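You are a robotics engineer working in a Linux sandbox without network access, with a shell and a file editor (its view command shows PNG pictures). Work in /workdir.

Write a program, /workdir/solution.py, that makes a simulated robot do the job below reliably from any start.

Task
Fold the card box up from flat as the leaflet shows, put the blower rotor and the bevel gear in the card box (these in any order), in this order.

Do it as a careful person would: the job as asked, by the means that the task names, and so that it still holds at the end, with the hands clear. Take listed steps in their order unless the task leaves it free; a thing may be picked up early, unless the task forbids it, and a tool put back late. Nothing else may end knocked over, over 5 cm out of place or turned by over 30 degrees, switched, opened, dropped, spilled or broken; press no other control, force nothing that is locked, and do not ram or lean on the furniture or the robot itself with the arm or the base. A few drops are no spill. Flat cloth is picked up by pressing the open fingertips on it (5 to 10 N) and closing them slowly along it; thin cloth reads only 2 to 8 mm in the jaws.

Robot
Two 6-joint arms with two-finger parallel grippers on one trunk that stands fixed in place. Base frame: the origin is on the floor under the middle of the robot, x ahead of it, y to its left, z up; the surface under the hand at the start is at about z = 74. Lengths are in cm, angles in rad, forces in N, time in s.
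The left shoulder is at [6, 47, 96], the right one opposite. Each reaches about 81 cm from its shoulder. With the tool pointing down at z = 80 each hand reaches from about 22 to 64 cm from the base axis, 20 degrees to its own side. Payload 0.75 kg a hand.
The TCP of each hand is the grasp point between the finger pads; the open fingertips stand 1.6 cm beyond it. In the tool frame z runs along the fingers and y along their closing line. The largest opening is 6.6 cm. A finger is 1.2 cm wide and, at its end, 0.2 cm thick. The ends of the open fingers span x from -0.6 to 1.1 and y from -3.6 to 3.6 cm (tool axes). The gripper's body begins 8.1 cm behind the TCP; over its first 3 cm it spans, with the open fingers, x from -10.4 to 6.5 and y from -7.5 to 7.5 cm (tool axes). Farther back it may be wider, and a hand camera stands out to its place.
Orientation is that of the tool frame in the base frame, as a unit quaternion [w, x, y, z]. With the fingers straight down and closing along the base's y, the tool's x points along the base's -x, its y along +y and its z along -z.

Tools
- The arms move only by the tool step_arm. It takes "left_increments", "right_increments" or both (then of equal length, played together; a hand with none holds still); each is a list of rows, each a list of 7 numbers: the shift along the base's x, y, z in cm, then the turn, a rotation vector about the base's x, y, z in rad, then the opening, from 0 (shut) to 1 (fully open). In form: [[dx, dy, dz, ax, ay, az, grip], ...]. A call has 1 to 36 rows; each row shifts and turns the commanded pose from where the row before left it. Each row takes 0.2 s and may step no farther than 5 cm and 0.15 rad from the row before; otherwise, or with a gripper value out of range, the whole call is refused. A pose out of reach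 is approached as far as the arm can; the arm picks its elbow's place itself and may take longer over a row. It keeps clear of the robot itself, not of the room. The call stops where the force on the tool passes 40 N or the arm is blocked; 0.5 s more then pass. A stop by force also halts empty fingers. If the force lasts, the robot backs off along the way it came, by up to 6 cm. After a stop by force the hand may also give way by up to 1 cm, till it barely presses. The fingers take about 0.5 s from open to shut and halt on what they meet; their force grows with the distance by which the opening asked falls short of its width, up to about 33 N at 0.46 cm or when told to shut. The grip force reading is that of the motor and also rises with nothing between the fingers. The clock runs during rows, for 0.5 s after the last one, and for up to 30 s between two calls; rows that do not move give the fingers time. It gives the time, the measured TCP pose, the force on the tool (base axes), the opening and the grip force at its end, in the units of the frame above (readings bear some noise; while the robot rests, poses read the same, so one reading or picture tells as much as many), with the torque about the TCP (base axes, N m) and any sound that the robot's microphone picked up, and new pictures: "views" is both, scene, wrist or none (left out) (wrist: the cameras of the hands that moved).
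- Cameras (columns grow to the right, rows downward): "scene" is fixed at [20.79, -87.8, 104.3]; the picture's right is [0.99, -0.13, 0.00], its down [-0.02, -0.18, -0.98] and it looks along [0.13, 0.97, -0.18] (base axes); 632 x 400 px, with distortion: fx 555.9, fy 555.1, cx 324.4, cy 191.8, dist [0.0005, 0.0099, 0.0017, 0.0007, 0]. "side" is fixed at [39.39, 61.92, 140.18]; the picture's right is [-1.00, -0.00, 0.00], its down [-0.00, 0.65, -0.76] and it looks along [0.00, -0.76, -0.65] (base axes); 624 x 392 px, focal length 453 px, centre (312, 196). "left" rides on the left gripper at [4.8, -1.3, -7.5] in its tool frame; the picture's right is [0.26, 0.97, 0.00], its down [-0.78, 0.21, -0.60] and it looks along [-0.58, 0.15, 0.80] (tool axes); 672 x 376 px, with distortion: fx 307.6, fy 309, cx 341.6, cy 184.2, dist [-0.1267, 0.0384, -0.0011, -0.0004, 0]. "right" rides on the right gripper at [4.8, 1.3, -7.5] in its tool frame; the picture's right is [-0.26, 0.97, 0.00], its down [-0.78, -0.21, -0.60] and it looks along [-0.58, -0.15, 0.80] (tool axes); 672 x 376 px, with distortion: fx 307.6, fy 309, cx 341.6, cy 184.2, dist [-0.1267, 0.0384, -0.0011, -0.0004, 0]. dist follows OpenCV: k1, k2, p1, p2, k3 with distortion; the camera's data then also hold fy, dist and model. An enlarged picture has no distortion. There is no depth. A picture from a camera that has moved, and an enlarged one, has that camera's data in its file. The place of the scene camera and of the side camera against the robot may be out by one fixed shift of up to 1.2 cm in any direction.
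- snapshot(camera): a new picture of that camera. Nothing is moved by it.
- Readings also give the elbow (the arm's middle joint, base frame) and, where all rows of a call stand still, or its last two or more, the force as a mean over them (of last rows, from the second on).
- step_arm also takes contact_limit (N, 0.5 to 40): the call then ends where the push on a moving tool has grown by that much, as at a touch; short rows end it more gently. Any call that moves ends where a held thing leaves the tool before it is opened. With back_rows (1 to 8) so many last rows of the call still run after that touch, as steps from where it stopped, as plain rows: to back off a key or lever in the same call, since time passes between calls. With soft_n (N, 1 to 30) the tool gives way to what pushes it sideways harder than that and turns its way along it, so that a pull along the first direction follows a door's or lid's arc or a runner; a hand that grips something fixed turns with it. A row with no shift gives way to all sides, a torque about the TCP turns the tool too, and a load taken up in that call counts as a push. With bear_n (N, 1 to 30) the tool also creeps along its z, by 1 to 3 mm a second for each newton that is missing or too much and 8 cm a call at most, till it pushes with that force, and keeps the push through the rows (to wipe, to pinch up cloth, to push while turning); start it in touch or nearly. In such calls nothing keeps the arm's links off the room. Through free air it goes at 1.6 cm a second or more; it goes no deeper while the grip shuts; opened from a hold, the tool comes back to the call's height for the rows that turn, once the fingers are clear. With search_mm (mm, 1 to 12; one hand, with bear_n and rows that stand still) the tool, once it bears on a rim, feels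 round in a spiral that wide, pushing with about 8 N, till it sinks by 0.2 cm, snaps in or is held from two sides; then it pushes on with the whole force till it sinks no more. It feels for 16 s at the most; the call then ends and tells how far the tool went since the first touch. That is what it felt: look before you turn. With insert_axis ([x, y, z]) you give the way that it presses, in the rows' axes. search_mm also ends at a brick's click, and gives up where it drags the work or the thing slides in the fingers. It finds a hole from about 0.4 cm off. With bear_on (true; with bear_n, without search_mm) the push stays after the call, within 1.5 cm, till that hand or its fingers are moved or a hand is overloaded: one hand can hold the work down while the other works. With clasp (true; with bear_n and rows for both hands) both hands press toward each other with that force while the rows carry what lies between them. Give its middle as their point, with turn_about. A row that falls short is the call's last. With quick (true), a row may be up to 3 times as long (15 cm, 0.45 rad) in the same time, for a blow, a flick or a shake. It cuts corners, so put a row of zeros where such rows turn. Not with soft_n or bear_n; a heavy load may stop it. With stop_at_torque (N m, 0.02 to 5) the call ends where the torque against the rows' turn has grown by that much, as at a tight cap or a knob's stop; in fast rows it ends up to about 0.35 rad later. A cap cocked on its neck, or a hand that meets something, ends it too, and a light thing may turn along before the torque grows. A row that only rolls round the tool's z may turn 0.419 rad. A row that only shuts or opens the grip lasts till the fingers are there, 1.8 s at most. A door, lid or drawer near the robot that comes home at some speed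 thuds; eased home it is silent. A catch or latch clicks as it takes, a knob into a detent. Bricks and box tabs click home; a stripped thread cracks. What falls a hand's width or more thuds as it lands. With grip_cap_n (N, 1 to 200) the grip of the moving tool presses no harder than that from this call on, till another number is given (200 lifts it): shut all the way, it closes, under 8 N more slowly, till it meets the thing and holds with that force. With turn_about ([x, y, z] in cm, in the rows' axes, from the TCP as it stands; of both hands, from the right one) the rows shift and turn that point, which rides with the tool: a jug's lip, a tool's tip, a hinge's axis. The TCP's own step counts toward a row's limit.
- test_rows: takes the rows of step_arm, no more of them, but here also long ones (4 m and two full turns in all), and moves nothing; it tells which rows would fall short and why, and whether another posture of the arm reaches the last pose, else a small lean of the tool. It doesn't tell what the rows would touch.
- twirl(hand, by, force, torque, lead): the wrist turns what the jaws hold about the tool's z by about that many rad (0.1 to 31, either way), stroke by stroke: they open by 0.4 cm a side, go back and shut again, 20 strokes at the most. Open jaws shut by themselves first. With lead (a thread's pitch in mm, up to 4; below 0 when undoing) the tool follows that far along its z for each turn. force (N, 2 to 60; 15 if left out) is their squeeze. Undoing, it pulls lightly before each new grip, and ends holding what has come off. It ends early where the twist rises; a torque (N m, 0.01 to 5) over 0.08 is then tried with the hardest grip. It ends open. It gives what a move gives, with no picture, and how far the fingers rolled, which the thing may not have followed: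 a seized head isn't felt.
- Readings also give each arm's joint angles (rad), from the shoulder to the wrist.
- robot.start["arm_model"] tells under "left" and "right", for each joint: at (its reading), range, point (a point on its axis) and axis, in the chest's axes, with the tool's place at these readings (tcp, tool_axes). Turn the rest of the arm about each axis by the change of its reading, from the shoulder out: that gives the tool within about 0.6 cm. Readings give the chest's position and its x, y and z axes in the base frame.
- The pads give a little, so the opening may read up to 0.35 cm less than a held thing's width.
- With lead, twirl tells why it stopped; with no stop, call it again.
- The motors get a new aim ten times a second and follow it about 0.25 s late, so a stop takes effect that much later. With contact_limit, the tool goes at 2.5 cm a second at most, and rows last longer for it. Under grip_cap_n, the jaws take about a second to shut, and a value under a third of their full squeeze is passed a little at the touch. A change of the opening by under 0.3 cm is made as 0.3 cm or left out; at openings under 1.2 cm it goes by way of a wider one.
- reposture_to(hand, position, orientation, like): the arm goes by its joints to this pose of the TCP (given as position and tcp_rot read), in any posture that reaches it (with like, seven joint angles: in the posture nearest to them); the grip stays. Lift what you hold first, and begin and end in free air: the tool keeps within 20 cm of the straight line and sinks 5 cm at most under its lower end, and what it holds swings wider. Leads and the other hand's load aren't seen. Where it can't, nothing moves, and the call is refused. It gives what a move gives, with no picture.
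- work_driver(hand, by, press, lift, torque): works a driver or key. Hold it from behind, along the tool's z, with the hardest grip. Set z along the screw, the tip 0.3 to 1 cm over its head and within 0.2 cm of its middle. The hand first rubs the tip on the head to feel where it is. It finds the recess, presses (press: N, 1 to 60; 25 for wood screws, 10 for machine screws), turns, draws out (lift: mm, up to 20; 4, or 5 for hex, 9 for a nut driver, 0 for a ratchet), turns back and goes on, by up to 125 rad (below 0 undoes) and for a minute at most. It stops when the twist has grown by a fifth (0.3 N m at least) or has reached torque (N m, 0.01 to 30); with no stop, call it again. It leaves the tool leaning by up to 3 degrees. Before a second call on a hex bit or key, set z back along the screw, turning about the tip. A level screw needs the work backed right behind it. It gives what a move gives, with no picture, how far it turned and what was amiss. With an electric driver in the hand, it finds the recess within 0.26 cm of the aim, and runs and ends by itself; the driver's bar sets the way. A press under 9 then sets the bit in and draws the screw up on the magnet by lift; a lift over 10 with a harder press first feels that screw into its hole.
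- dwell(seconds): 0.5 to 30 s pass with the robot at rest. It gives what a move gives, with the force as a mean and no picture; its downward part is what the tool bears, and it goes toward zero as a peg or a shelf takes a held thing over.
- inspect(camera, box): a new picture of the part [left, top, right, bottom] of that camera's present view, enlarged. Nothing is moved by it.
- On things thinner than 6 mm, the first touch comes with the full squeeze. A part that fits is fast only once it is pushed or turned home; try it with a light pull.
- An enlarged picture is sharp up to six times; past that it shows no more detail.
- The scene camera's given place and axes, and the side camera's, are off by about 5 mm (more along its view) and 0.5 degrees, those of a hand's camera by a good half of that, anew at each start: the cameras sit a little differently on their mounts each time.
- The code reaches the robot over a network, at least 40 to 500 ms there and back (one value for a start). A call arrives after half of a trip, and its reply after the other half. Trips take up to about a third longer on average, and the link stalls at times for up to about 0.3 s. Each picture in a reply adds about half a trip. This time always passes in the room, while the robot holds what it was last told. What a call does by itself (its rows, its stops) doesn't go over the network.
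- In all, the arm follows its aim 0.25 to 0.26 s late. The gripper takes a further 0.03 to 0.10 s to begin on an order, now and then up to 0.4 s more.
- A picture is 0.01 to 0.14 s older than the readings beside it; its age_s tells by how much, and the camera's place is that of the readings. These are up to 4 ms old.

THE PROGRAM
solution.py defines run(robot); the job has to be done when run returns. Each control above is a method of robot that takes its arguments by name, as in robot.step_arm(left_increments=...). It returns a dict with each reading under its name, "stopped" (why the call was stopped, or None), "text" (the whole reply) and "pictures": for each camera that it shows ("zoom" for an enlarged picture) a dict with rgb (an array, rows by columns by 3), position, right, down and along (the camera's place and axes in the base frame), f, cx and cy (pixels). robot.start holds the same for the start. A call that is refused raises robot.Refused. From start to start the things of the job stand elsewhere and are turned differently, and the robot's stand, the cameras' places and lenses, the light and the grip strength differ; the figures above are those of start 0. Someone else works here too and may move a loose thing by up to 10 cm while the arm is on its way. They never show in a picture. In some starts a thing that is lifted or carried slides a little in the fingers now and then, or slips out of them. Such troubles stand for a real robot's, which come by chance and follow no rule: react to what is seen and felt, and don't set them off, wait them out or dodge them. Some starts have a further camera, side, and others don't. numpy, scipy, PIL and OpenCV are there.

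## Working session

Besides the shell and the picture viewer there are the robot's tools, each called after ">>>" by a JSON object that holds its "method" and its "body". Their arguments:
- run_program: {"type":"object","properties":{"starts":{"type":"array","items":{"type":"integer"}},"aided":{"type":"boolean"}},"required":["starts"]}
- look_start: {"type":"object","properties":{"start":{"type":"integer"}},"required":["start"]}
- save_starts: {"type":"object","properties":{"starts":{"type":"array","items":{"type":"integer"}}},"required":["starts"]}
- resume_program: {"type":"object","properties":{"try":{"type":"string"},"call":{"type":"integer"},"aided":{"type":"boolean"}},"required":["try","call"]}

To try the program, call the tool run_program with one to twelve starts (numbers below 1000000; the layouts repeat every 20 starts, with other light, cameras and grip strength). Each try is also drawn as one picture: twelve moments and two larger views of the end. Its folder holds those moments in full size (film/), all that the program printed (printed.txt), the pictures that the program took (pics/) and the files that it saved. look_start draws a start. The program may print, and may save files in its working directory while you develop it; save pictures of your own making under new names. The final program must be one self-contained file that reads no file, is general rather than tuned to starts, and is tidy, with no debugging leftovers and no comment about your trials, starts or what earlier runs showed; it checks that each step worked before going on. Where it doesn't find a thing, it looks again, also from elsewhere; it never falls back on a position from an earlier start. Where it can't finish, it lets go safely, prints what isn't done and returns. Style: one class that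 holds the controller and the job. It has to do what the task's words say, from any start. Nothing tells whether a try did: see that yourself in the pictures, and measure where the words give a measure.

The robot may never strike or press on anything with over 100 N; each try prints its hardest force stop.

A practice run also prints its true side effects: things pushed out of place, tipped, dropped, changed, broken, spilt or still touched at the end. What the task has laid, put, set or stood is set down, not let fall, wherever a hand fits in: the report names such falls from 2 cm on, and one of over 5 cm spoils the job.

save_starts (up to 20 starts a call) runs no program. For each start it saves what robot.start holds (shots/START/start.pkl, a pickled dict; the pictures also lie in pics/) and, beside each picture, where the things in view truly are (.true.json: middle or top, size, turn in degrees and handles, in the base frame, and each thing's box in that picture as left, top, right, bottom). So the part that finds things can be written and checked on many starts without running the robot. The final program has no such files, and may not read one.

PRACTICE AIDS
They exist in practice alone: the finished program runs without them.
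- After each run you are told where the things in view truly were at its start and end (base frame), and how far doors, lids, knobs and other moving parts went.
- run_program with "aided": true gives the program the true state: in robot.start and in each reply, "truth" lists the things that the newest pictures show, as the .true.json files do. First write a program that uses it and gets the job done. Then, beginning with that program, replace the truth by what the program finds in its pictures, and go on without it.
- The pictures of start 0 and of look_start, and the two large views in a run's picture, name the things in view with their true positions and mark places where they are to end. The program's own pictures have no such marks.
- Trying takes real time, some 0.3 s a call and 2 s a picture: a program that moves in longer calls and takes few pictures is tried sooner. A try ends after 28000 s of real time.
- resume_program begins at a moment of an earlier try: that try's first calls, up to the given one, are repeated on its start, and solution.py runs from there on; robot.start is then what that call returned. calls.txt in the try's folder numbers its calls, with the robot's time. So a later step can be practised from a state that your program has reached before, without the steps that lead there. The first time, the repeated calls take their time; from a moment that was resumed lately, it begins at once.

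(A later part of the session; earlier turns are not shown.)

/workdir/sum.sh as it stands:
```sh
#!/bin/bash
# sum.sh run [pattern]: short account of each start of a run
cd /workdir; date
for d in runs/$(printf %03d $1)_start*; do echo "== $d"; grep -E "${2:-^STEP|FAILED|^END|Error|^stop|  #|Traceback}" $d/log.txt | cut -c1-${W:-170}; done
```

```bash
cd /workdir && ./sum.sh 76 '^STEP|FAILED|^END|Error|^stop|  #|Traceback|aligned|    ~'
```

```text
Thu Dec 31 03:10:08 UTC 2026
== runs/076_start0
STEP 1 survey  call 0 t0 |  box[35.4  0.5 36. ] t0
STEP 2 slide_blank  call 6 t6 |  box[35.4  0.5 36. ] t0
STEP 3 survey  call 17 t30 |  box[31.6 15.9  4. ] t0
 aligned [-0.64 -0.65 -0.21] [2.18 0.01 1.63]
STEP 4 open_wall 1 call 25 t42 |  box[31.3 15.9  3. ] t0
STEP 5 raise_wall 1 call 56 t81 | B20 rf1 box[30.2 16.1  7. ] t0
STEP 6 straighten 39.0 call 79 t126 | B84 rf1 rb-1 lb-1 box[30.3 16.   6. ] t0
STEP 7 open_wall -1 call 88 t142 | B84 rf1 rb-1 lb-1 box[39.  17.4  0. ] t0
STEP 8 raise_wall -1 call 120 t173 | F22 B84 rf1 rb-1 lb-1 box[39.  16.8  0. ] t0
STEP 9 raise_wall -1 call 143 t218 | F82 B83 rf-1 lf-1 rb-1 lb-1 box[40.  16.8 -4. ] t0
  # ['stops so far: 1, the hardest at 47 N', 'stopped in row 1 (left hand): the force on the tool passed its limit at 47 N (the readings are from after the stop); the com
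    ~l n5 d[-4.5 -3.5 -0.8] max2.5 F[ 5. -4. -1.] push[0. 0. 0.] at[-5.7 -2.6 12.5]
    ~l n2 d[ 0.8  0.2 -4.6] max2.8 F[ 1. -1.  2.] push[0. 0. 0.] at[-4.8 -2.4  8.6]
    ~l n2 d[-0.3 -0.3 -3. ] max1.5 F[-2.  9. 21.] push[0. 0. 0.] at[-4.2 -2.4  6.8]
    ~l n1 d[-0.6 -0.1 -1.2] max1.2 F[ 0. 12. 32.] push[0. 0. 0.] at[-3.3 -2.4  6.9]
    ~l n1 d[-1.5 -0.  -1.3] max1.5 F[ 0. -0.  4.] push[0. 0. 0.] at[-3.2 -2.4  7. ]
FAILED RuntimeError('a move was stopped') ['raise_wall:954', 'settle:656', 'go:637', 'move:629'] F95 B83 rf-1 lf-1 rb-1 lb-1 box[40.  16.8 -4. ] t0
STEP 10 survey  call 151 t225 | F95 B83 rf-1 lf-1 rb-1 lb-1 box[40.  16.8 -4. ] t0
STEP 11 fold_ear -1 1 call 159 t236 | F81 B83 rf-1 lf-1 rb-1 lb-1 box[40.3 16.9 -3. ] t0
STEP 12 fold_ear 1 1 call 181 t287 | F75 B83 rf-1 lf85 rb-1 lb-1 box[40.2 16.7 -3. ] t0
STEP 13 fold_ear -1 -1 call 194 t315 | F75 B75 rf-1 lf85 rb-1 lb89 box[40.1 16.6 -3. ] t0
STEP 14 fold_ear 1 -1 call 212 t353 | F76 B88 rf92 lf85 rb-1 lb89 box[37.8 17.6  0. ] t0
STEP 15 square_walls -1 call 226 t382 | F76 B88 rf92 lf85 rb89 lb89 Lo1 box[32.6 17.5 -1. ] t0
STEP 16 crease_flap -1 call 233 t393 | F82 B88 rf92 lf85 rb89 lb89 Lo0 box[32.6 17.5 -1. ] t0
STEP 17 roll_flap -1 call 249 t425 | F82 B87 rf92 lf85 rb89 lb89 Ro50 Rt33 Ri2 box[32.7  9.9 -1. ] t0
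  # ['heard: click, click']
  # ['stops so far: 2, the hardest at 47 N', 'stopped in row 1 (right hand): the force on the tool passed its limit at 40 N (the readings are from after the stop); the co
    ~r n4 d[ 0.7 -1.2 -1.6] max0.6 F[2. 9. 5.] push[ 0. -4. -2.] at[  0.2 -10.5   2.8]
    ~r n1 d[-0.5  0.9 -0.9] max0.9 F[0. 1. 3.] push[0. 0. 0.] at[  0.3 -10.5   1.7]
    ~r n4 d[-0.   0.2  0. ] max0.2 F[ 1.  0. 11.] push[0. 0. 0.] at[  0.6 -10.8   1.7]
    ~r n5 d[-0.2 -1.2 -1.9] max0.7 F[-2. -1. 12.] push[  0.   0. -10.] at[  0.6 -10.8   1.1]
    ~r n6 d[0.6 1.2 2.9] max1.5 F[ 0.  1. -1.] push[0. 0. 0.] at[  0.5 -11.3   0.6]
FAILED RuntimeError('a move was stopped') ['roll_flap:1093', 'lock_tabs:1106', 'move:629'] F84 B87 rf90 lf85 rb90 lb89 Ro90 Rt80 Ri99 box[33.   9.9  0. ] t0
STEP 18 survey  call 262 t445 | F84 B87 rf90 lf85 rb90 lb89 Ro90 Rt80 Ri99 box[33.   9.9  0. ] t0
STEP 19 roll_flap -1 call 270 t456 | F84 B87 rf90 lf85 rb90 lb89 Ro90 Rt80 Ri99 box[33.   9.9  0. ] t0
STEP 20 crease_flap 1 call 290 t507 | F84 B88 rf90 lf84 rb90 lb89 Ro90 Rt86 Ri93 box[33.   9.7  0. ] t0
STEP 21 roll_flap 1 call 311 t548 | F84 B88 rf90 lf85 rb90 lb89 Ro90 Rt86 Ri93 Lo50 Lt30 Li2 box[31.8  7.   1. ] t0
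  # ['heard: click, click']
STEP 22 pick_part blower rotor call 330 t581 | F86 B87 rf90 lf90 rb90 lb90 Ro90 Rt86 Ri93 Lo90 Lt84 Li95 box[32.1  6.6  1. ] t0
STEP 23 place_part blower rotor call 344 t601 | F86 B87 rf90 lf90 rb90 lb90 Ro90 Rt86 Ri93 Lo90 Lt84 Li95 box[32.1  6.7  1. ] t0
STEP 24 pick_part bevel gear call 352 t612 | F86 B87 rf90 lf90 rb90 lb90 Ro90 Rt86 Ri93 Lo90 Lt84 Li95 box[32.1  6.6  1. ] t0
STEP 25 place_part bevel gear call 363 t627 | F86 B87 rf90 lf90 rb90 lb90 Ro90 Rt86 Ri93 Lo90 Lt84 Li95 box[32.1  6.6  1. ] t0
END None F86 B87 rf90 lf90 rb90 lb90 Ro90 Rt86 Ri93 Lo90 Lt84 Li95 box[32.1  6.5  0. ] t0 [[32.5, 8.0, 75.6], [32.4, 2.5, 75.5]]
== runs/076_start1
STEP 1 survey  call 0 t0 |  box[ 38.7  23.  -11. ] t0
 aligned [0.39 0.69 1.37] [-6.3   2.62  3.26]
STEP 2 slide_blank  call 6 t4 |  box[ 38.7  23.  -11. ] t0
STEP 3 survey  call 17 t26 |  box[32.7 24.4 -1. ] t0
 aligned [0.78 0.57 1.59] [-6.21  2.26  3.71]
STEP 4 open_wall 1 call 25 t37 |  box[32.2 24.5 -2. ] t0
STEP 5 raise_wall 1 call 60 t76 | B22 box[31.8 24.3 -1. ] t0
STEP 6 straighten 39.0 call 86 t121 | B84 rb-1 lb-1 box[31.4 24.1  1. ] t0
STEP 7 open_wall -1 call 95 t136 | B84 lf1 rb-1 lb-1 Lo0 box[39.5 17.7  1. ] t0
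STEP 8 open_wall -1 call 128 t166 | B84 lf1 rb-1 lb-1 box[39.  17.4  2. ] t0
STEP 9 open_wall -1 call 152 t186 | F24 B84 rf1 lf1 rb-1 lb-1 box[39.1 17.3  2. ] t0
STEP 10 raise_wall -1 call 156 t190 | F24 B84 rf1 lf1 rb-1 lb-1 box[39.1 17.3  2. ] t0
STEP 11 fold_ear -1 1 call 179 t232 | F80 B84 rf-1 lf-1 rb-1 lb-1 box[40.1 17.9 -1. ] t0
STEP 12 fold_ear 1 1 call 191 t258 | F73 B84 rf-1 lf82 rb-1 lb-1 box[40.1 17.8 -1. ] t0
STEP 13 straighten 39.0 call 203 t285 | F73 B77 rf-1 lf78 rb-1 lb45 box[41.3 17.5 -8. ] t0
STEP 14 fold_ear 1 1 call 212 t299 | F73 B85 rf-1 lf78 rb-1 lb45 box[39.8 17.6  2. ] t0
STEP 15 fold_ear -1 -1 call 233 t335 | F73 B76 rf-1 lf78 rb-1 lb81 box[39.7 17.3  1. ] t0
STEP 16 fold_ear 1 -1 call 251 t372 | F73 B91 rf87 lf78 rb-1 lb81 box[39.  19.5  2. ] t0
FAILED RuntimeError('the work lies out of reach') ['fold_ear:1004', 'first_reachable:574'] F73 B92 rf87 lf78 rb-1 lb81 box[33.1 23.8  2. ] t0
STEP 17 survey  call 256 t377 | F73 B92 rf87 lf78 rb-1 lb81 box[33.1 23.8  2. ] t0
STEP 18 fold_ear 1 -1 call 263 t385 | F73 B85 rf87 lf78 rb-1 lb81 box[33.  23.9  1. ] t0
FAILED RuntimeError('the work lies out of reach') ['fold_ear:1004', 'first_reachable:574'] F73 B90 rf87 lf78 rb-1 lb81 box[33.6 23.7  3. ] t0
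STEP 19 survey  call 270 t406 | F73 B90 rf87 lf78 rb-1 lb81 box[33.6 23.7  3. ] t0
STEP 20 fold_ear 1 -1 call 277 t415 | F73 B85 rf87 lf78 rb-1 lb81 box[33.7 23.7  3. ] t0
FAILED RuntimeError('the work lies out of reach') ['fold_ear:1004', 'first_reachable:574'] F73 B90 rf87 lf78 rb-1 lb81 box[34.3 23.6  4. ] t0
stop
== runs/076_start13
STEP 1 survey  call 0 t0 |  box[35.3 26.6 24. ] t0
 aligned [-0.32 -0.23  0.01] [-1.65  1.89  1.91]
STEP 2 slide_blank  call 6 t5 |  box[35.3 26.6 24. ] t0
  # ["right hand out of reach, approached as far as the arm can: row 14 (row 14: the arm would meet the robot's body; short by 0.8 cm and 0.0 rad)"]
FAILED RuntimeError('a pose was out of reach') ['slide_blank:847', 'move:634']  box[33.7 22.6  3. ] t0
STEP 3 survey  call 20 t28 |  box[33.7 22.6  3. ] t0
 aligned [-0.04 -0.18  0.49] [-1.45  1.62  2.13]
STEP 4 open_wall 1 call 28 t40 |  box[32.8 23.1 -2. ] t0
STEP 5 raise_wall 1 call 61 t80 | B22 rf1 box[31.7 22.8  1. ] t0
STEP 6 straighten 39.0 call 85 t125 | B84 rf1 rb-1 lb-1 box[31.1 22.9  5. ] t0
STEP 7 open_wall -1 call 94 t141 | B84 rf1 rb-1 lb-1 box[39.4 21.7  2. ] t0
STEP 8 raise_wall -1 call 126 t172 | F23 B84 rf1 rb-1 lb-1 box[38.5 20.6  4. ] t0
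STEP 9 raise_wall -1 call 151 t217 | F78 B84 rb-1 lb-1 box[39.5 21.2  2. ] t0
STEP 10 fold_ear -1 1 call 165 t248 | F83 B84 rf-1 lf-1 rb-1 lb-1 box[39.6 21.1  1. ] t0
STEP 11 fold_ear 1 1 call 177 t276 | F76 B84 rf-1 lf87 rb-1 lb-1 box[39.6 21.1  1. ] t0
STEP 12 fold_ear -1 -1 call 189 t303 | F76 B77 rf-1 lf87 rb-1 lb88 box[39.6 21.   1. ] t0
STEP 13 fold_ear 1 -1 call 206 t339 | F75 B88 rf94 lf87 rb-1 lb88 box[39.5 21.1  0. ] t0
STEP 14 square_walls -1 call 220 t369 | F75 B88 rf94 lf87 rb91 lb88 box[32.9 22.8 -3. ] t0
STEP 15 crease_flap -1 call 227 t380 | F84 B89 rf94 lf87 rb91 lb88 box[32.9 22.8 -2. ] t0
STEP 16 crease_flap -1 call 243 t412 | F83 B87 rf93 lf87 rb91 lb88 box[32.4 10.6 -2. ] t0
STEP 17 roll_flap -1 call 260 t447 | F83 B87 rf93 lf87 rb91 lb88 Ro50 Rt27 Ri2 box[33.1 11.1 -2. ] t0
  # ["right hand out of reach, approached as far as the arm can: row 1 (row 1: the arm can't take that pose from this posture; short by 0.0 cm and 0.052 rad)"]
STEP 18 roll_flap -1 call 283 t489 | F84 B87 rf90 lf87 rb90 lb88 Ro90 Rt79 Ri100 Lo0 box[33.1 10.9 -1. ] t0
  # ['heard: click, click']
  # ["right hand out of reach, approached as far as the arm can: row 1 (row 1: the arm can't take that pose from this posture; short by 0.0 cm and 0.052 rad)"]
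STEP 19 crease_flap 1 call 300 t514 | F84 B87 rf90 lf87 rb90 lb88 Ro90 Rt80 Ri99 Lo0 box[33.1 10.9 -1. ] t0
STEP 20 crease_flap 1 call 321 t556 | F84 B89 rf90 lf87 rb90 lb88 Ro90 Rt80 Ri99 Lo0 box[31.9 10.1  0. ] t0
STEP 21 roll_flap 1 call 337 t587 | F84 B89 rf90 lf87 rb90 lb88 Ro90 Rt80 Ri99 Lo50 Lt21 Li1 box[32.1  9.7 -1. ] t0
  # ['heard: click, click']
STEP 22 pick_part blower rotor call 366 t634 | F85 B89 rf90 lf90 rb90 lb90 Ro90 Rt80 Ri99 Lo90 Lt86 Li93 box[31.4 10.   0. ] t0
  # ["right hand out of reach, approached as far as the arm can: row 7 (row 7: the arm would meet the robot's body; short by 0.8 cm and 0.0 rad)"]
FAILED RuntimeError('a pose was out of reach') ['pick_part:1138', 'travel:666', 'move:634'] F85 B89 rf90 lf90 rb90 lb90 Ro90 Rt80 Ri99 Lo90 Lt86 Li93 box[31.5 10.   0. ] 
STEP 23 survey  call 372 t644 | F85 B89 rf90 lf90 rb90 lb90 Ro90 Rt80 Ri99 Lo90 Lt86 Li93 box[31.5 10.   0. ] t0
STEP 24 pick_part blower rotor call 379 t652 | F85 B89 rf90 lf90 rb90 lb90 Ro90 Rt80 Ri99 Lo90 Lt86 Li93 box[31.5 10.   0. ] t0
  # ["right hand out of reach, approached as far as the arm can: row 5 (row 5: the arm would meet the robot's body; short by 2.4 cm and 0.0 rad)"]
FAILED RuntimeError('a pose was out of reach') ['pick_part:1138', 'travel:666', 'move:634'] F85 B89 rf90 lf90 rb90 lb90 Ro90 Rt80 Ri99 Lo90 Lt86 Li93 box[31.5 10.   0. ] 
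stop
== runs/076_start3
STEP 1 survey  call 0 t0 |  box[26.  19.8 24. ] t0
 aligned [-0.5  -0.72 -0.69] [ 1.97  0.31 -4.3 ]
STEP 2 slide_blank  call 6 t6 |  box[26.  19.8 24. ] t0
STEP 3 survey  call 17 t34 |  box[32.6 16.7  0. ] t0
 aligned [-0.74 -0.83 -1.  ] [ 1.45  0.15 -4.77]
STEP 4 open_wall 1 call 25 t47 |  box[32.6 16.7  0. ] t0
STEP 5 raise_wall 1 call 56 t98 | B22 box[31.5 17.1  4. ] t0
STEP 6 straighten 39.0 call 81 t152 | B86 rb-9 lb-9 box[30.4 16.8  8. ] t0
STEP 7 open_wall -1 call 90 t171 | B86 rb-9 lb-9 box[38.6 17.4 -1. ] t0
STEP 8 open_wall -1 call 122 t214 | F25 B86 rb-9 lb-9 box[38.1 16.7  0. ] t0
STEP 9 raise_wall -1 call 126 t219 | F25 B86 rb-9 lb-9 box[38.2 16.8  0. ] t0
STEP 10 fold_ear -1 1 call 151 t272 | F84 B85 rf-1 lf-1 rb-9 lb-9 box[38.7 16.6 -2. ] t0
STEP 11 fold_ear 1 1 call 164 t305 | F77 B85 rf-1 lf91 rb-9 lb-9 Lo0 box[38.9 16.6 -3. ] t0
STEP 12 fold_ear -1 -1 call 176 t336 | F77 B78 rf-1 lf91 rb-9 lb91 Lo0 box[38.9 16.7 -2. ] t0
STEP 13 fold_ear 1 -1 call 194 t381 | F77 B88 rf91 lf91 rb-9 lb91 box[37.5 17.7 -1. ] t0
STEP 14 square_walls -1 call 208 t416 | F77 B88 rf91 lf91 rb92 lb91 box[32.7 17.6 -4. ] t0
STEP 15 crease_flap -1 call 215 t430 | F84 B88 rf91 lf91 rb92 lb91 box[32.6 17.6 -4. ] t0
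STEP 16 crease_flap -1 call 231 t467 | F84 B88 rf90 lf91 rb91 lb91 box[32.9  9.5 -4. ] t0
STEP 17 crease_flap -1 call 248 t508 | F84 B88 rf90 lf91 rb91 lb91 box[33.6  9.4 -5. ] t0
STEP 18 roll_flap -1 call 265 t548 | F84 B87 rf90 lf91 rb91 lb91 Ro50 Rt29 Ri2 Lo1 box[33.9  9.9 -5. ] t0
  # ['heard: click, click']
STEP 19 crease_flap 1 call 285 t588 | F85 B87 rf90 lf91 rb90 lb91 Ro90 Rt89 Ri90 Lo0 box[34.2 10.  -5. ] t0
FAILED RuntimeError('the box does not look as it should') ['crease_flap:1024', 'pinch_wall:862', 'look:708', 'adopt:700'] F85 B87 rf90 lf91 rb90 lb91 Ro90 Rt89 Ri90 Lo0 b
STEP 20 survey  call 290 t597 | F85 B87 rf90 lf91 rb90 lb91 Ro90 Rt89 Ri90 Lo0 box[34.2 10.  -5. ] t0
STEP 21 crease_flap 1 call 297 t609 | F85 B87 rf90 lf91 rb90 lb91 Ro90 Rt89 Ri90 Lo0 box[34.2 10.  -5. ] t0
STEP 22 crease_flap 1 call 318 t675 | F85 B90 rf90 lf91 rb90 lb91 Ro90 Rt89 Ri90 Lo1 box[32.4  7.9 -2. ] t0
STEP 23 roll_flap 1 call 334 t712 | F85 B90 rf90 lf91 rb90 lb91 Ro90 Rt89 Ri90 Lo50 Lt32 Li2 box[32.5  6.8 -2. ] t0
  # ['heard: click, click']
STEP 24 pick_part blower rotor call 360 t767 | F86 B90 rf90 lf90 rb90 lb90 Ro90 Rt89 Ri90 Lo90 Lt86 Li93 box[32.3  6.8 -1. ] t0
  # ["right hand out of reach, approached as far as the arm can: row 3 (row 3: the arm would meet the robot's body; short by 1.2 cm and 0.017 rad)"]
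FAILED RuntimeError('a finger has landed on something beside the blower rotor') ['pick_part:1152'] F86 B90 rf90 lf90 rb90 lb90 Ro90 Rt89 Ri90 Lo90 Lt86 Li93 box[32.4  6.8
STEP 25 survey  call 371 t786 | F86 B90 rf90 lf90 rb90 lb90 Ro90 Rt89 Ri90 Lo90 Lt86 Li93 box[32.4  6.8 -1. ] t0
STEP 26 pick_part blower rotor call 378 t797 | F86 B90 rf90 lf90 rb90 lb90 Ro90 Rt89 Ri90 Lo90 Lt86 Li93 box[32.4  6.8 -1. ] t0
  # ["right hand out of reach, approached as far as the arm can: row 3 (row 3: the arm would meet the robot's body; short by 1.1 cm and 0.017 rad)"]
FAILED RuntimeError('a finger has landed on something beside the blower rotor') ['pick_part:1152'] F86 B90 rf90 lf90 rb90 lb90 Ro90 Rt89 Ri90 Lo90 Lt86 Li93 box[32.4  6.8
stop
```

```bash
cd /workdir; wc -l p1.py p2.py p3.py dbg.py; sed -n 1,330p p3.py
```

```text
  152 p1.py
  254 p2.py
  841 p3.py
   90 dbg.py
 1337 total
# ---- The robot and the job ----

DOWN = np.diag([-1.0, 1.0, -1.0])
NO_PUSH = np.zeros(3)
JOINTS = [0, 1, 3, 4, 5, 6]
PLAY = np.array([4.5, 11.0, 8.5, 2.5, 2.5, 5.5]) * 1e-3  # rad by which friction holds each joint behind its aim
SAG = np.array([0, 0.62, 0, 0.5, 0.4, 0]) * 1e-3  # rad for each cm of level lever
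GIVE = 1 / np.array([6500, 28000, 16000, 2500, 2500, 1300])  # rad for each N cm
MOST_LEAD = np.array([1.1, 1.1, 1.1, 0.022, 0.022, 0.022])
WALL_LENGTH, WALL_MOMENT = 6.25, 30.0
WALLS, EARS = (1, -1), ((-1, 1), (1, 1), (-1, -1), (1, -1))
PLACES = dict(zip(PARTS, ((0, 1.5), (0, -4.0))))
WORST_MATCH = 0.1
FIRST_DOUBT, LATER_DOUBT = (0, 0, 0.5, 4, 4, 4), (0, 0, 0.25, 1.3, 1.3, 0.5)  # of a hand's place and turn
NEAR, FAR = 32.5, 39.0  # the box's x for work at its back and at its front
FIRM = 25  # what a holding hand should read: its push and its joints' friction
STATIONS = ((28, 26, -8), (28, 4, -28)), ((36, 16, -18), (25, 10, -22)), ((30, 32, -6), (30, 8, -34))
NEAREST = 27.5  # the least x for a pressing hand, for the trunk's sake


def other(hand):
    return HANDS[hand == "left"]


def own_side(hand):
    return 1 if hand == "left" else -1


def hand_at(end):
    return HANDS[end < 0]


def flap(end, *values):
    return {outer(end) + k: value for k, value in enumerate(values)}


class BoxJob:
    """A step that does not work raises RuntimeError; the hands are then cleared and the scene is looked at afresh."""

    def __init__(self, robot):
        self.robot = robot
        self.reading = robot.start
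        self.aim, self.grip, self.push, self.sense, self.ahead = {}, {}, {}, {}, {}
        self.offset, self.twist, self.doubt, self.camera, self.white = {}, {}, {}, {}, {}
        self.home = {hand: self.joints(hand) for hand in HANDS}
        for hand in HANDS:
            self.aim[hand] = self.read(hand)
            self.grip[hand], self.push[hand], self.sense[hand] = 1.0, NO_PUSH, np.zeros(6)
            self.ahead[hand] = self.lead(hand, self.joints(hand))
            self.offset[hand], self.twist[hand], self.doubt[hand] = np.zeros(3), np.eye(3), FIRST_DOUBT
            view = make_view(robot.start["pictures"][hand])
            axes = self.read(hand)[1].T @ view.axes
            self.camera[hand] = find_mount(view, np.array([4.8, -1.3 * own_side(hand), -7.5]), axes, self.opening(hand)), axes
        self.box, self.angles, self.parts = np.zeros(3), np.zeros(13), {}
        self.pinching, self.misses, self.clicks, self.tries = None, 0, collections.Counter(), collections.Counter()
        self.carried, self.lean, self.foot = None, 0, 0.0
        self.seen, self.squared, self.locked, self.packed = False, False, set(), set()

    # ---- Where things are ----

    def read(self, hand):
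        return np.array(self.reading[hand + "_position"], float), from_quaternion(self.reading[hand + "_tcp_rot"])

    def corrected(self, hand, pose):
        return pose[0] + pose[1] @ TIP + self.offset[hand], self.twist[hand] @ pose[1]

    def pose(self, hand):
        """The point between the fingertips and the tool's axes, as they truly are."""
        return self.corrected(hand, self.read(hand))

    def target(self, hand):
        """The same for the pose that the hand was last sent to."""
        return self.corrected(hand, self.aim[hand])

    def opening(self, hand):
        return float(self.reading[hand + "_opening"])

    def force(self, hand):
        return np.array(self.reading[hand + "_ft_force"], float)

    def frame(self):
        return turn(EZ, self.box[2])

    def world(self, point):
        return self.frame() @ np.asarray(point, float) + [self.box[0], self.box[1], TABLE]

    def local(self, point):
        return self.frame().T @ (point - [self.box[0], self.box[1], TABLE])

    def changed(self, changes):
        angles = self.angles.copy()
        angles[list(changes)] = list(changes.values())
        return angles

    def on_panel(self, index, point, changes):
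        """Where a point of the flat blank is, in the box's frame, with these creases' angles changed."""
        rotations, shifts = place_panels((0, 0, 0), self.changed(changes))
        return rotations[index] @ point + shifts[index] - TABLE * EZ

    def on_flap(self, end, rise, roll, distance):
        """A point on the underside of an end flap's last panel, with the flap raised and its top rolled by these angles."""
        return self.on_panel(outer(end) + 2, [0, distance * end, 0], flap(end, rise, roll / 2, roll / 2))

    def tool(self, yaw=0.0, lean_x=0.0, lean_y=0.0, swing=0.0):
        """Tool axes: fingers down, turned by yaw, the wrist tipped toward the box's +x and +y, all of it turned by swing."""
        return self.frame() @ turn(EZ, swing) @ turn(EY, lean_x) @ turn(EX, -lean_y) @ turn(EZ, yaw) @ DOWN

    def by_finger(self, point, axes, side, opening=OPEN):
        """Where the hand must be for the lowest corner of its finger on this side to be at a point of the box's frame."""
        across = axes[:, 1] * np.sign(axes[:, 1] @ self.frame() @ side)
        return self.world(point) + 0.5 * abs(axes[2, 0]) * EZ - across * opening / 2

    def station(self, x=NEAR, raised=False):
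        """A pose for the box at this x, so far left that its right end stays off the tray round the parts."""
        reach, least = (12.3, 7) if -1 in self.locked else (13.5, 10) if raised or self.angles[outer(-1)] > 35 else (25, 17)
        a, b = self.parts.values()
        along = unit(a - b)
        tray = np.vstack([np.linspace(a + 5 * along, b - 5 * along, 19) + s * np.cross(along, EZ) for s in (-4.5, 0, 4.5)])
        return np.array([x, max([least] + [y + reach for y in tray[abs(tray[:, 0] - x) < 8.3, 1]]), 0.0])

    # ---- The arms ----

    def joints(self, hand):
        return np.array(self.reading[hand + "_joint angles"], float)[JOINTS]

    def chain(self, hand, joints):
        """The TCP, the tool's axes and the Jacobian at these joint angles."""
        model = self.robot.start["arm_model"][hand]
        rotation, shift = np.array(self.reading["chest axes"]).T, np.array(self.reading["chest position"], float)
        points, axes = [], []
        for k, angle in zip(JOINTS, joints):
            point, axis = np.array(model["point"][k]), unit(model["axis"][k])
            points.append(rotation @ point + shift)
            axes.append(rotation @ axis)
            r = from_rotvec(axis * (angle - model["at"][k]))
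            shift, rotation = shift + rotation @ (point - r @ point), rotation @ r
        position = rotation @ model["tcp"] + shift
        return position, rotation @ np.transpose(model["tool_axes"]), np.c_[np.cross(axes, position - points), axes].T

    def solve(self, hand, joints, position, axes, rounds=2):
        for _ in range(rounds):
            now, now_axes, jacobian = self.chain(hand, joints)
            weighted = jacobian * [[1], [1], [1], [20], [20], [20]]
            miss = np.r_[position - now, 20 * rotvec(axes @ now_axes.T)]
            joints = joints + np.clip(np.linalg.solve(weighted.T @ weighted + 0.5 * np.eye(6), weighted.T @ miss), -0.4, 0.4)
        return joints

    def reaches(self, hand, point, axes, margin=0.04):
        """Whether the arm can take this pose with its joints inside their ranges and the elbow still bent."""
        axes = self.twist[hand].T @ axes
        position = point - self.offset[hand] - axes @ TIP
        joints = self.home[hand]
        start, start_axes, _ = self.chain(hand, joints)
        swing = rotvec(axes @ start_axes.T)
        for t in np.linspace(1 / 8, 1, 8):
            joints = self.solve(hand, joints, start + (position - start) * t, from_rotvec(swing * t) @ start_axes, 3)
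        low, high = np.array(self.robot.start["arm_model"][hand]["range"])[JOINTS].T
        return (np.linalg.norm(self.chain(hand, joints)[0] - position) < 0.1
                and (joints > low + margin).all() and (joints < high - margin).all())

    def first_reachable(self, hand, points, choices):
        """The first of these sets of arguments of tool() with which the hand reaches all these points of the box's frame."""
        for choice in choices:
            if all(self.reaches(hand, self.world(point), self.tool(*choice)) for point in points):
                log(' axes', hand, choice)  #D
                return choice
        log(' unreachable', hand, points, choices[0], self.box)  #D
        raise RuntimeError("the work lies out of reach")

    def lead(self, hand, joints):
        """How far the command must lie from a pose, given the joints' friction and sag and the wanted push."""
        position, axes, jacobian = self.chain(hand, joints)
        load = jacobian.T @ np.r_[self.push[hand], np.cross(axes @ TIP, self.push[hand])]
        ahead, ahead_axes, _ = self.chain(hand, joints + PLAY * self.sense[hand] + SAG * jacobian[2] + GIVE * load)
        return np.r_[ahead - position, rotvec(ahead_axes @ axes.T)]

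    def rows(self, hand, path):
        """Command rows that take a hand along a list of (TCP, tool axes, grip, push)."""
        position, axes = self.aim[hand]
        joints = self.solve(hand, self.joints(hand), position, axes)
        rows = []
        for next_position, next_axes, self.grip[hand], self.push[hand] in path:
            before, joints = joints, self.solve(hand, joints, next_position, next_axes)
            self.sense[hand] = np.clip(self.sense[hand] + (joints - before) / 0.0015, -1, 1)
            lead = self.ahead[hand] + np.clip(self.lead(hand, joints) - self.ahead[hand], -MOST_LEAD, MOST_LEAD)
            swing = from_rotvec(lead[3:]) @ next_axes @ axes.T @ from_rotvec(-self.ahead[hand][3:])
            shift = next_position - position + lead[:3] - self.ahead[hand][:3]
            rows.append([*map(float, shift), *map(float, rotvec(swing)), self.grip[hand]])
            position, axes, self.ahead[hand] = next_position, next_axes, lead
        self.aim[hand] = position, axes
        return rows

    def take(self, reply):
        self.reading = reply
        self.clicks[1 if self.locked else -1] += sum(line.count("click") for line in reply["text"].splitlines() if line.startswith("heard"))
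        self.heard(reply)  #D

    def move(self, speed=3.0, spin=0.11, rebase=True, **ways):
        """Send hands through lists of (fingertip point, tool axes, grip, push); None or nothing keeps what was."""
        options = {k: ways.pop(k) for k in list(ways) if k not in HANDS}
        paths = {hand: [] for hand in ways}
        state = {hand: (*self.target(hand), self.grip[hand], self.push[hand]) for hand in ways}
        for leg in range(max(map(len, ways.values()))):
            goals = {hand: [old if new is None else new for old, new in itertools.zip_longest(state[hand], way[min(leg, len(way) - 1)])]
                     for hand, way in ways.items()}
            swings = {hand: rotvec(goals[hand][1] @ state[hand][1].T) for hand in ways}
            count = max(math.ceil(max(np.linalg.norm(goals[hand][0] - state[hand][0]) / speed, np.linalg.norm(swings[hand]) / spin,
                                      np.linalg.norm(goals[hand][3] - state[hand][3]) / 6, 1)) for hand in ways)
            for hand, t in itertools.product(ways, np.arange(1, count + 1) / count):
                (point, axes, _, push), goal = state[hand], goals[hand]
                axes = self.twist[hand].T @ from_rotvec(swings[hand] * t) @ axes
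                position = point + (goal[0] - point) * t - self.offset[hand] - axes @ TIP
                paths[hand].append((position, axes, float(np.clip(goal[2], 0, 1)), push + (goal[3] - push) * t))
            state = goals
        for first in range(0, max(map(len, paths.values())), 36):
            rows = {hand + "_increments": self.rows(hand, path[first:first + 36]) for hand, path in paths.items()}
            self.take(self.robot.step_arm(**rows, **options))
            self.trail(rows)  #D
            if self.reading["stopped"]:
                for hand in HANDS:
                    self.push[hand], self.aim[hand] = NO_PUSH, self.read(hand)
                    self.ahead[hand] = self.lead(hand, self.joints(hand))
                raise RuntimeError("a move was stopped")
        miss = max(np.linalg.norm(self.aim[hand][0] - self.read(hand)[0]) for hand in ways)
        if rebase:
            self.aim.update({hand: self.read(hand) for hand in ways})
        if miss > 1.5 and "short by" in self.reading["text"]:
            raise RuntimeError("a pose was out of reach")

    def go(self, hand, point=None, axes=None, grip=None, push=None, **options):
        self.move(**{hand: [(point, axes, grip, push)]}, **options)

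    def keep(self, seconds):
        """Hold a fold: the longer a crease is held, the less it springs back."""
        self.take(self.robot.dwell(seconds=seconds))

    def anchor(self, hand, axes=1):
        """Take the place where a pressing hand has stuck as its aim, along these axes. Returns how far off it was."""
        miss = (self.pose(hand)[0] - self.target(hand)[0]) * axes
        self.aim[hand] = self.aim[hand][0] + miss, self.aim[hand][1]
        self.ahead[hand] = self.ahead[hand] - np.r_[miss, 0, 0, 0]
        return np.linalg.norm(miss)

    def settle(self, hand, point, axes):
        """Go to a pose in free air, and correct what is left."""
        for _ in range(3):
            now, now_axes = self.pose(hand)
            if np.linalg.norm(point - now) < 0.15 and np.linalg.norm(rotvec(axes @ now_axes.T)) < 0.01:
                return
            self.go(hand, point, axes)

    def travel(self, hand, point, axes, grip, height=12):
        """Up, across and down."""
        if self.pinching == hand:
            self.pinching = None
            self.move(**{hand: [(None, None, 0.45, NO_PUSH), (), ()]})
        start, start_axes = self.target(hand)
        high = [np.r_[p[:2], max(p[2], TABLE + height)] for p in (start, point)]
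        halfway = [((high[0] + high[1]) / 2, DOWN)] if np.linalg.norm(rotvec(axes @ start_axes.T)) > 2.2 else []
        self.move(**{hand: [(None, None, None, NO_PUSH), (high[0],), *halfway, (high[1], axes, grip), (point,)]})

    def withdraw(self, hand, distance):
        """Lift a hand off the box and take it at least this far from the box's middle, to its own side."""
        side, now = own_side(hand), self.local(self.pose(hand)[0])
        if now[1] * side < distance - 2 or now[2] < 12:
            self.travel(hand, self.world([0, distance * side, 16]), self.tool(90 * side, 0, 15 * side), 1)

    # ---- Looking ----

    def hand_view(self, hand):
        reply = self.robot.snapshot(camera=hand)
        self.heard(reply)  #D
        view = make_view(reply["pictures"][hand], self.white.get(hand, (1, 1, 1)))
        mount_view(view, *self.pose(hand), *self.camera[hand], self.opening(hand))
        view.hand, view.offset, view.twist = hand, self.offset[hand], self.twist[hand]
        if hand not in self.white:
            self.white[hand] = table_colour(view)
            sort_colours(view, view.rgb / np.float32(self.white[hand]))
        return view

    def match(self, view, guesses, box_sd, loose):
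        """Fit the box's pose, the loose creases' angles and the hand's own error to a view.

        Each guess is a pose and some changed angles; the one that suits the picture best is returned.
        """
        angle_sd = np.zeros(13)
        angle_sd[list(loose)] = list(loose.values())
        fits = [fit_box(view, pose, self.changed(changes), box_sd, angle_sd, self.doubt[view.hand]) for pose, changes in guesses]
        self.matched(view, box_sd, angle_sd, guesses, fits)  #D
        return min(fits, key=lambda fit: fit.cost)

    def adopt(self, fit):
        if fit.wrong > WORST_MATCH:
            raise RuntimeError("the box does not look as it should")
        hand = fit.view.hand
        self.box, self.angles, self.offset[hand], self.twist[hand] = fit.box, fit.angles, fit.view.offset, fit.view.twist
        if fit.edges > 80:
            self.doubt[hand] = LATER_DOUBT

    def look(self, hand, box_sd=(0.7, 0.7, 2), loose=None, guesses=({},)):
        self.offset[hand] = self.offset[hand] / 2
        self.adopt(self.match(self.hand_view(hand), [(self.box, guess) for guess in guesses], box_sd, loose or {}))

    def view_end(self, end, side, loose, guesses=({},)):
        """Look at one end of the box from above."""
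        hand = hand_at(end)
        for y, lean in itertools.product((8, 11, 14), range(12, 37, 4)):
            spot, axes = self.world([3 * side, y * end, 17]), self.tool(90 * end, 0, lean * end)
            if self.reaches(hand, spot - 1.5 * end * EY, axes):
                break
        self.travel(hand, spot, axes, 1)
        self.look(hand, (1, 1, 3), loose, guesses)

    def clear_hands(self):
        """Let go of the box and draw both hands back. A part in the hand is kept."""
        if self.carried and self.opening("right") < 2.5:
            self.carried = None
        self.pinching = None
        for hand in HANDS:
            point, axes = self.target(hand)
            if point[2] < TABLE + 14:
                grip = None if self.carried and hand == "right" else max(self.grip[hand], 0.45)
                high = point + (TABLE + 16 - point[2]) * unit(EZ - axes[:, 2])
                self.move(**{hand: [(None, None, None, NO_PUSH), (point + 0.3 * EZ, None, grip), (), (high,)]})

    def views_from(self, *stations):
        """Pictures from high over the table, with the hands at each of these (x, left y, right y)."""
        views = {hand: [] for hand in HANDS}
        for x, *ys in stations:
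            grips = 1, None if self.carried else 1
```

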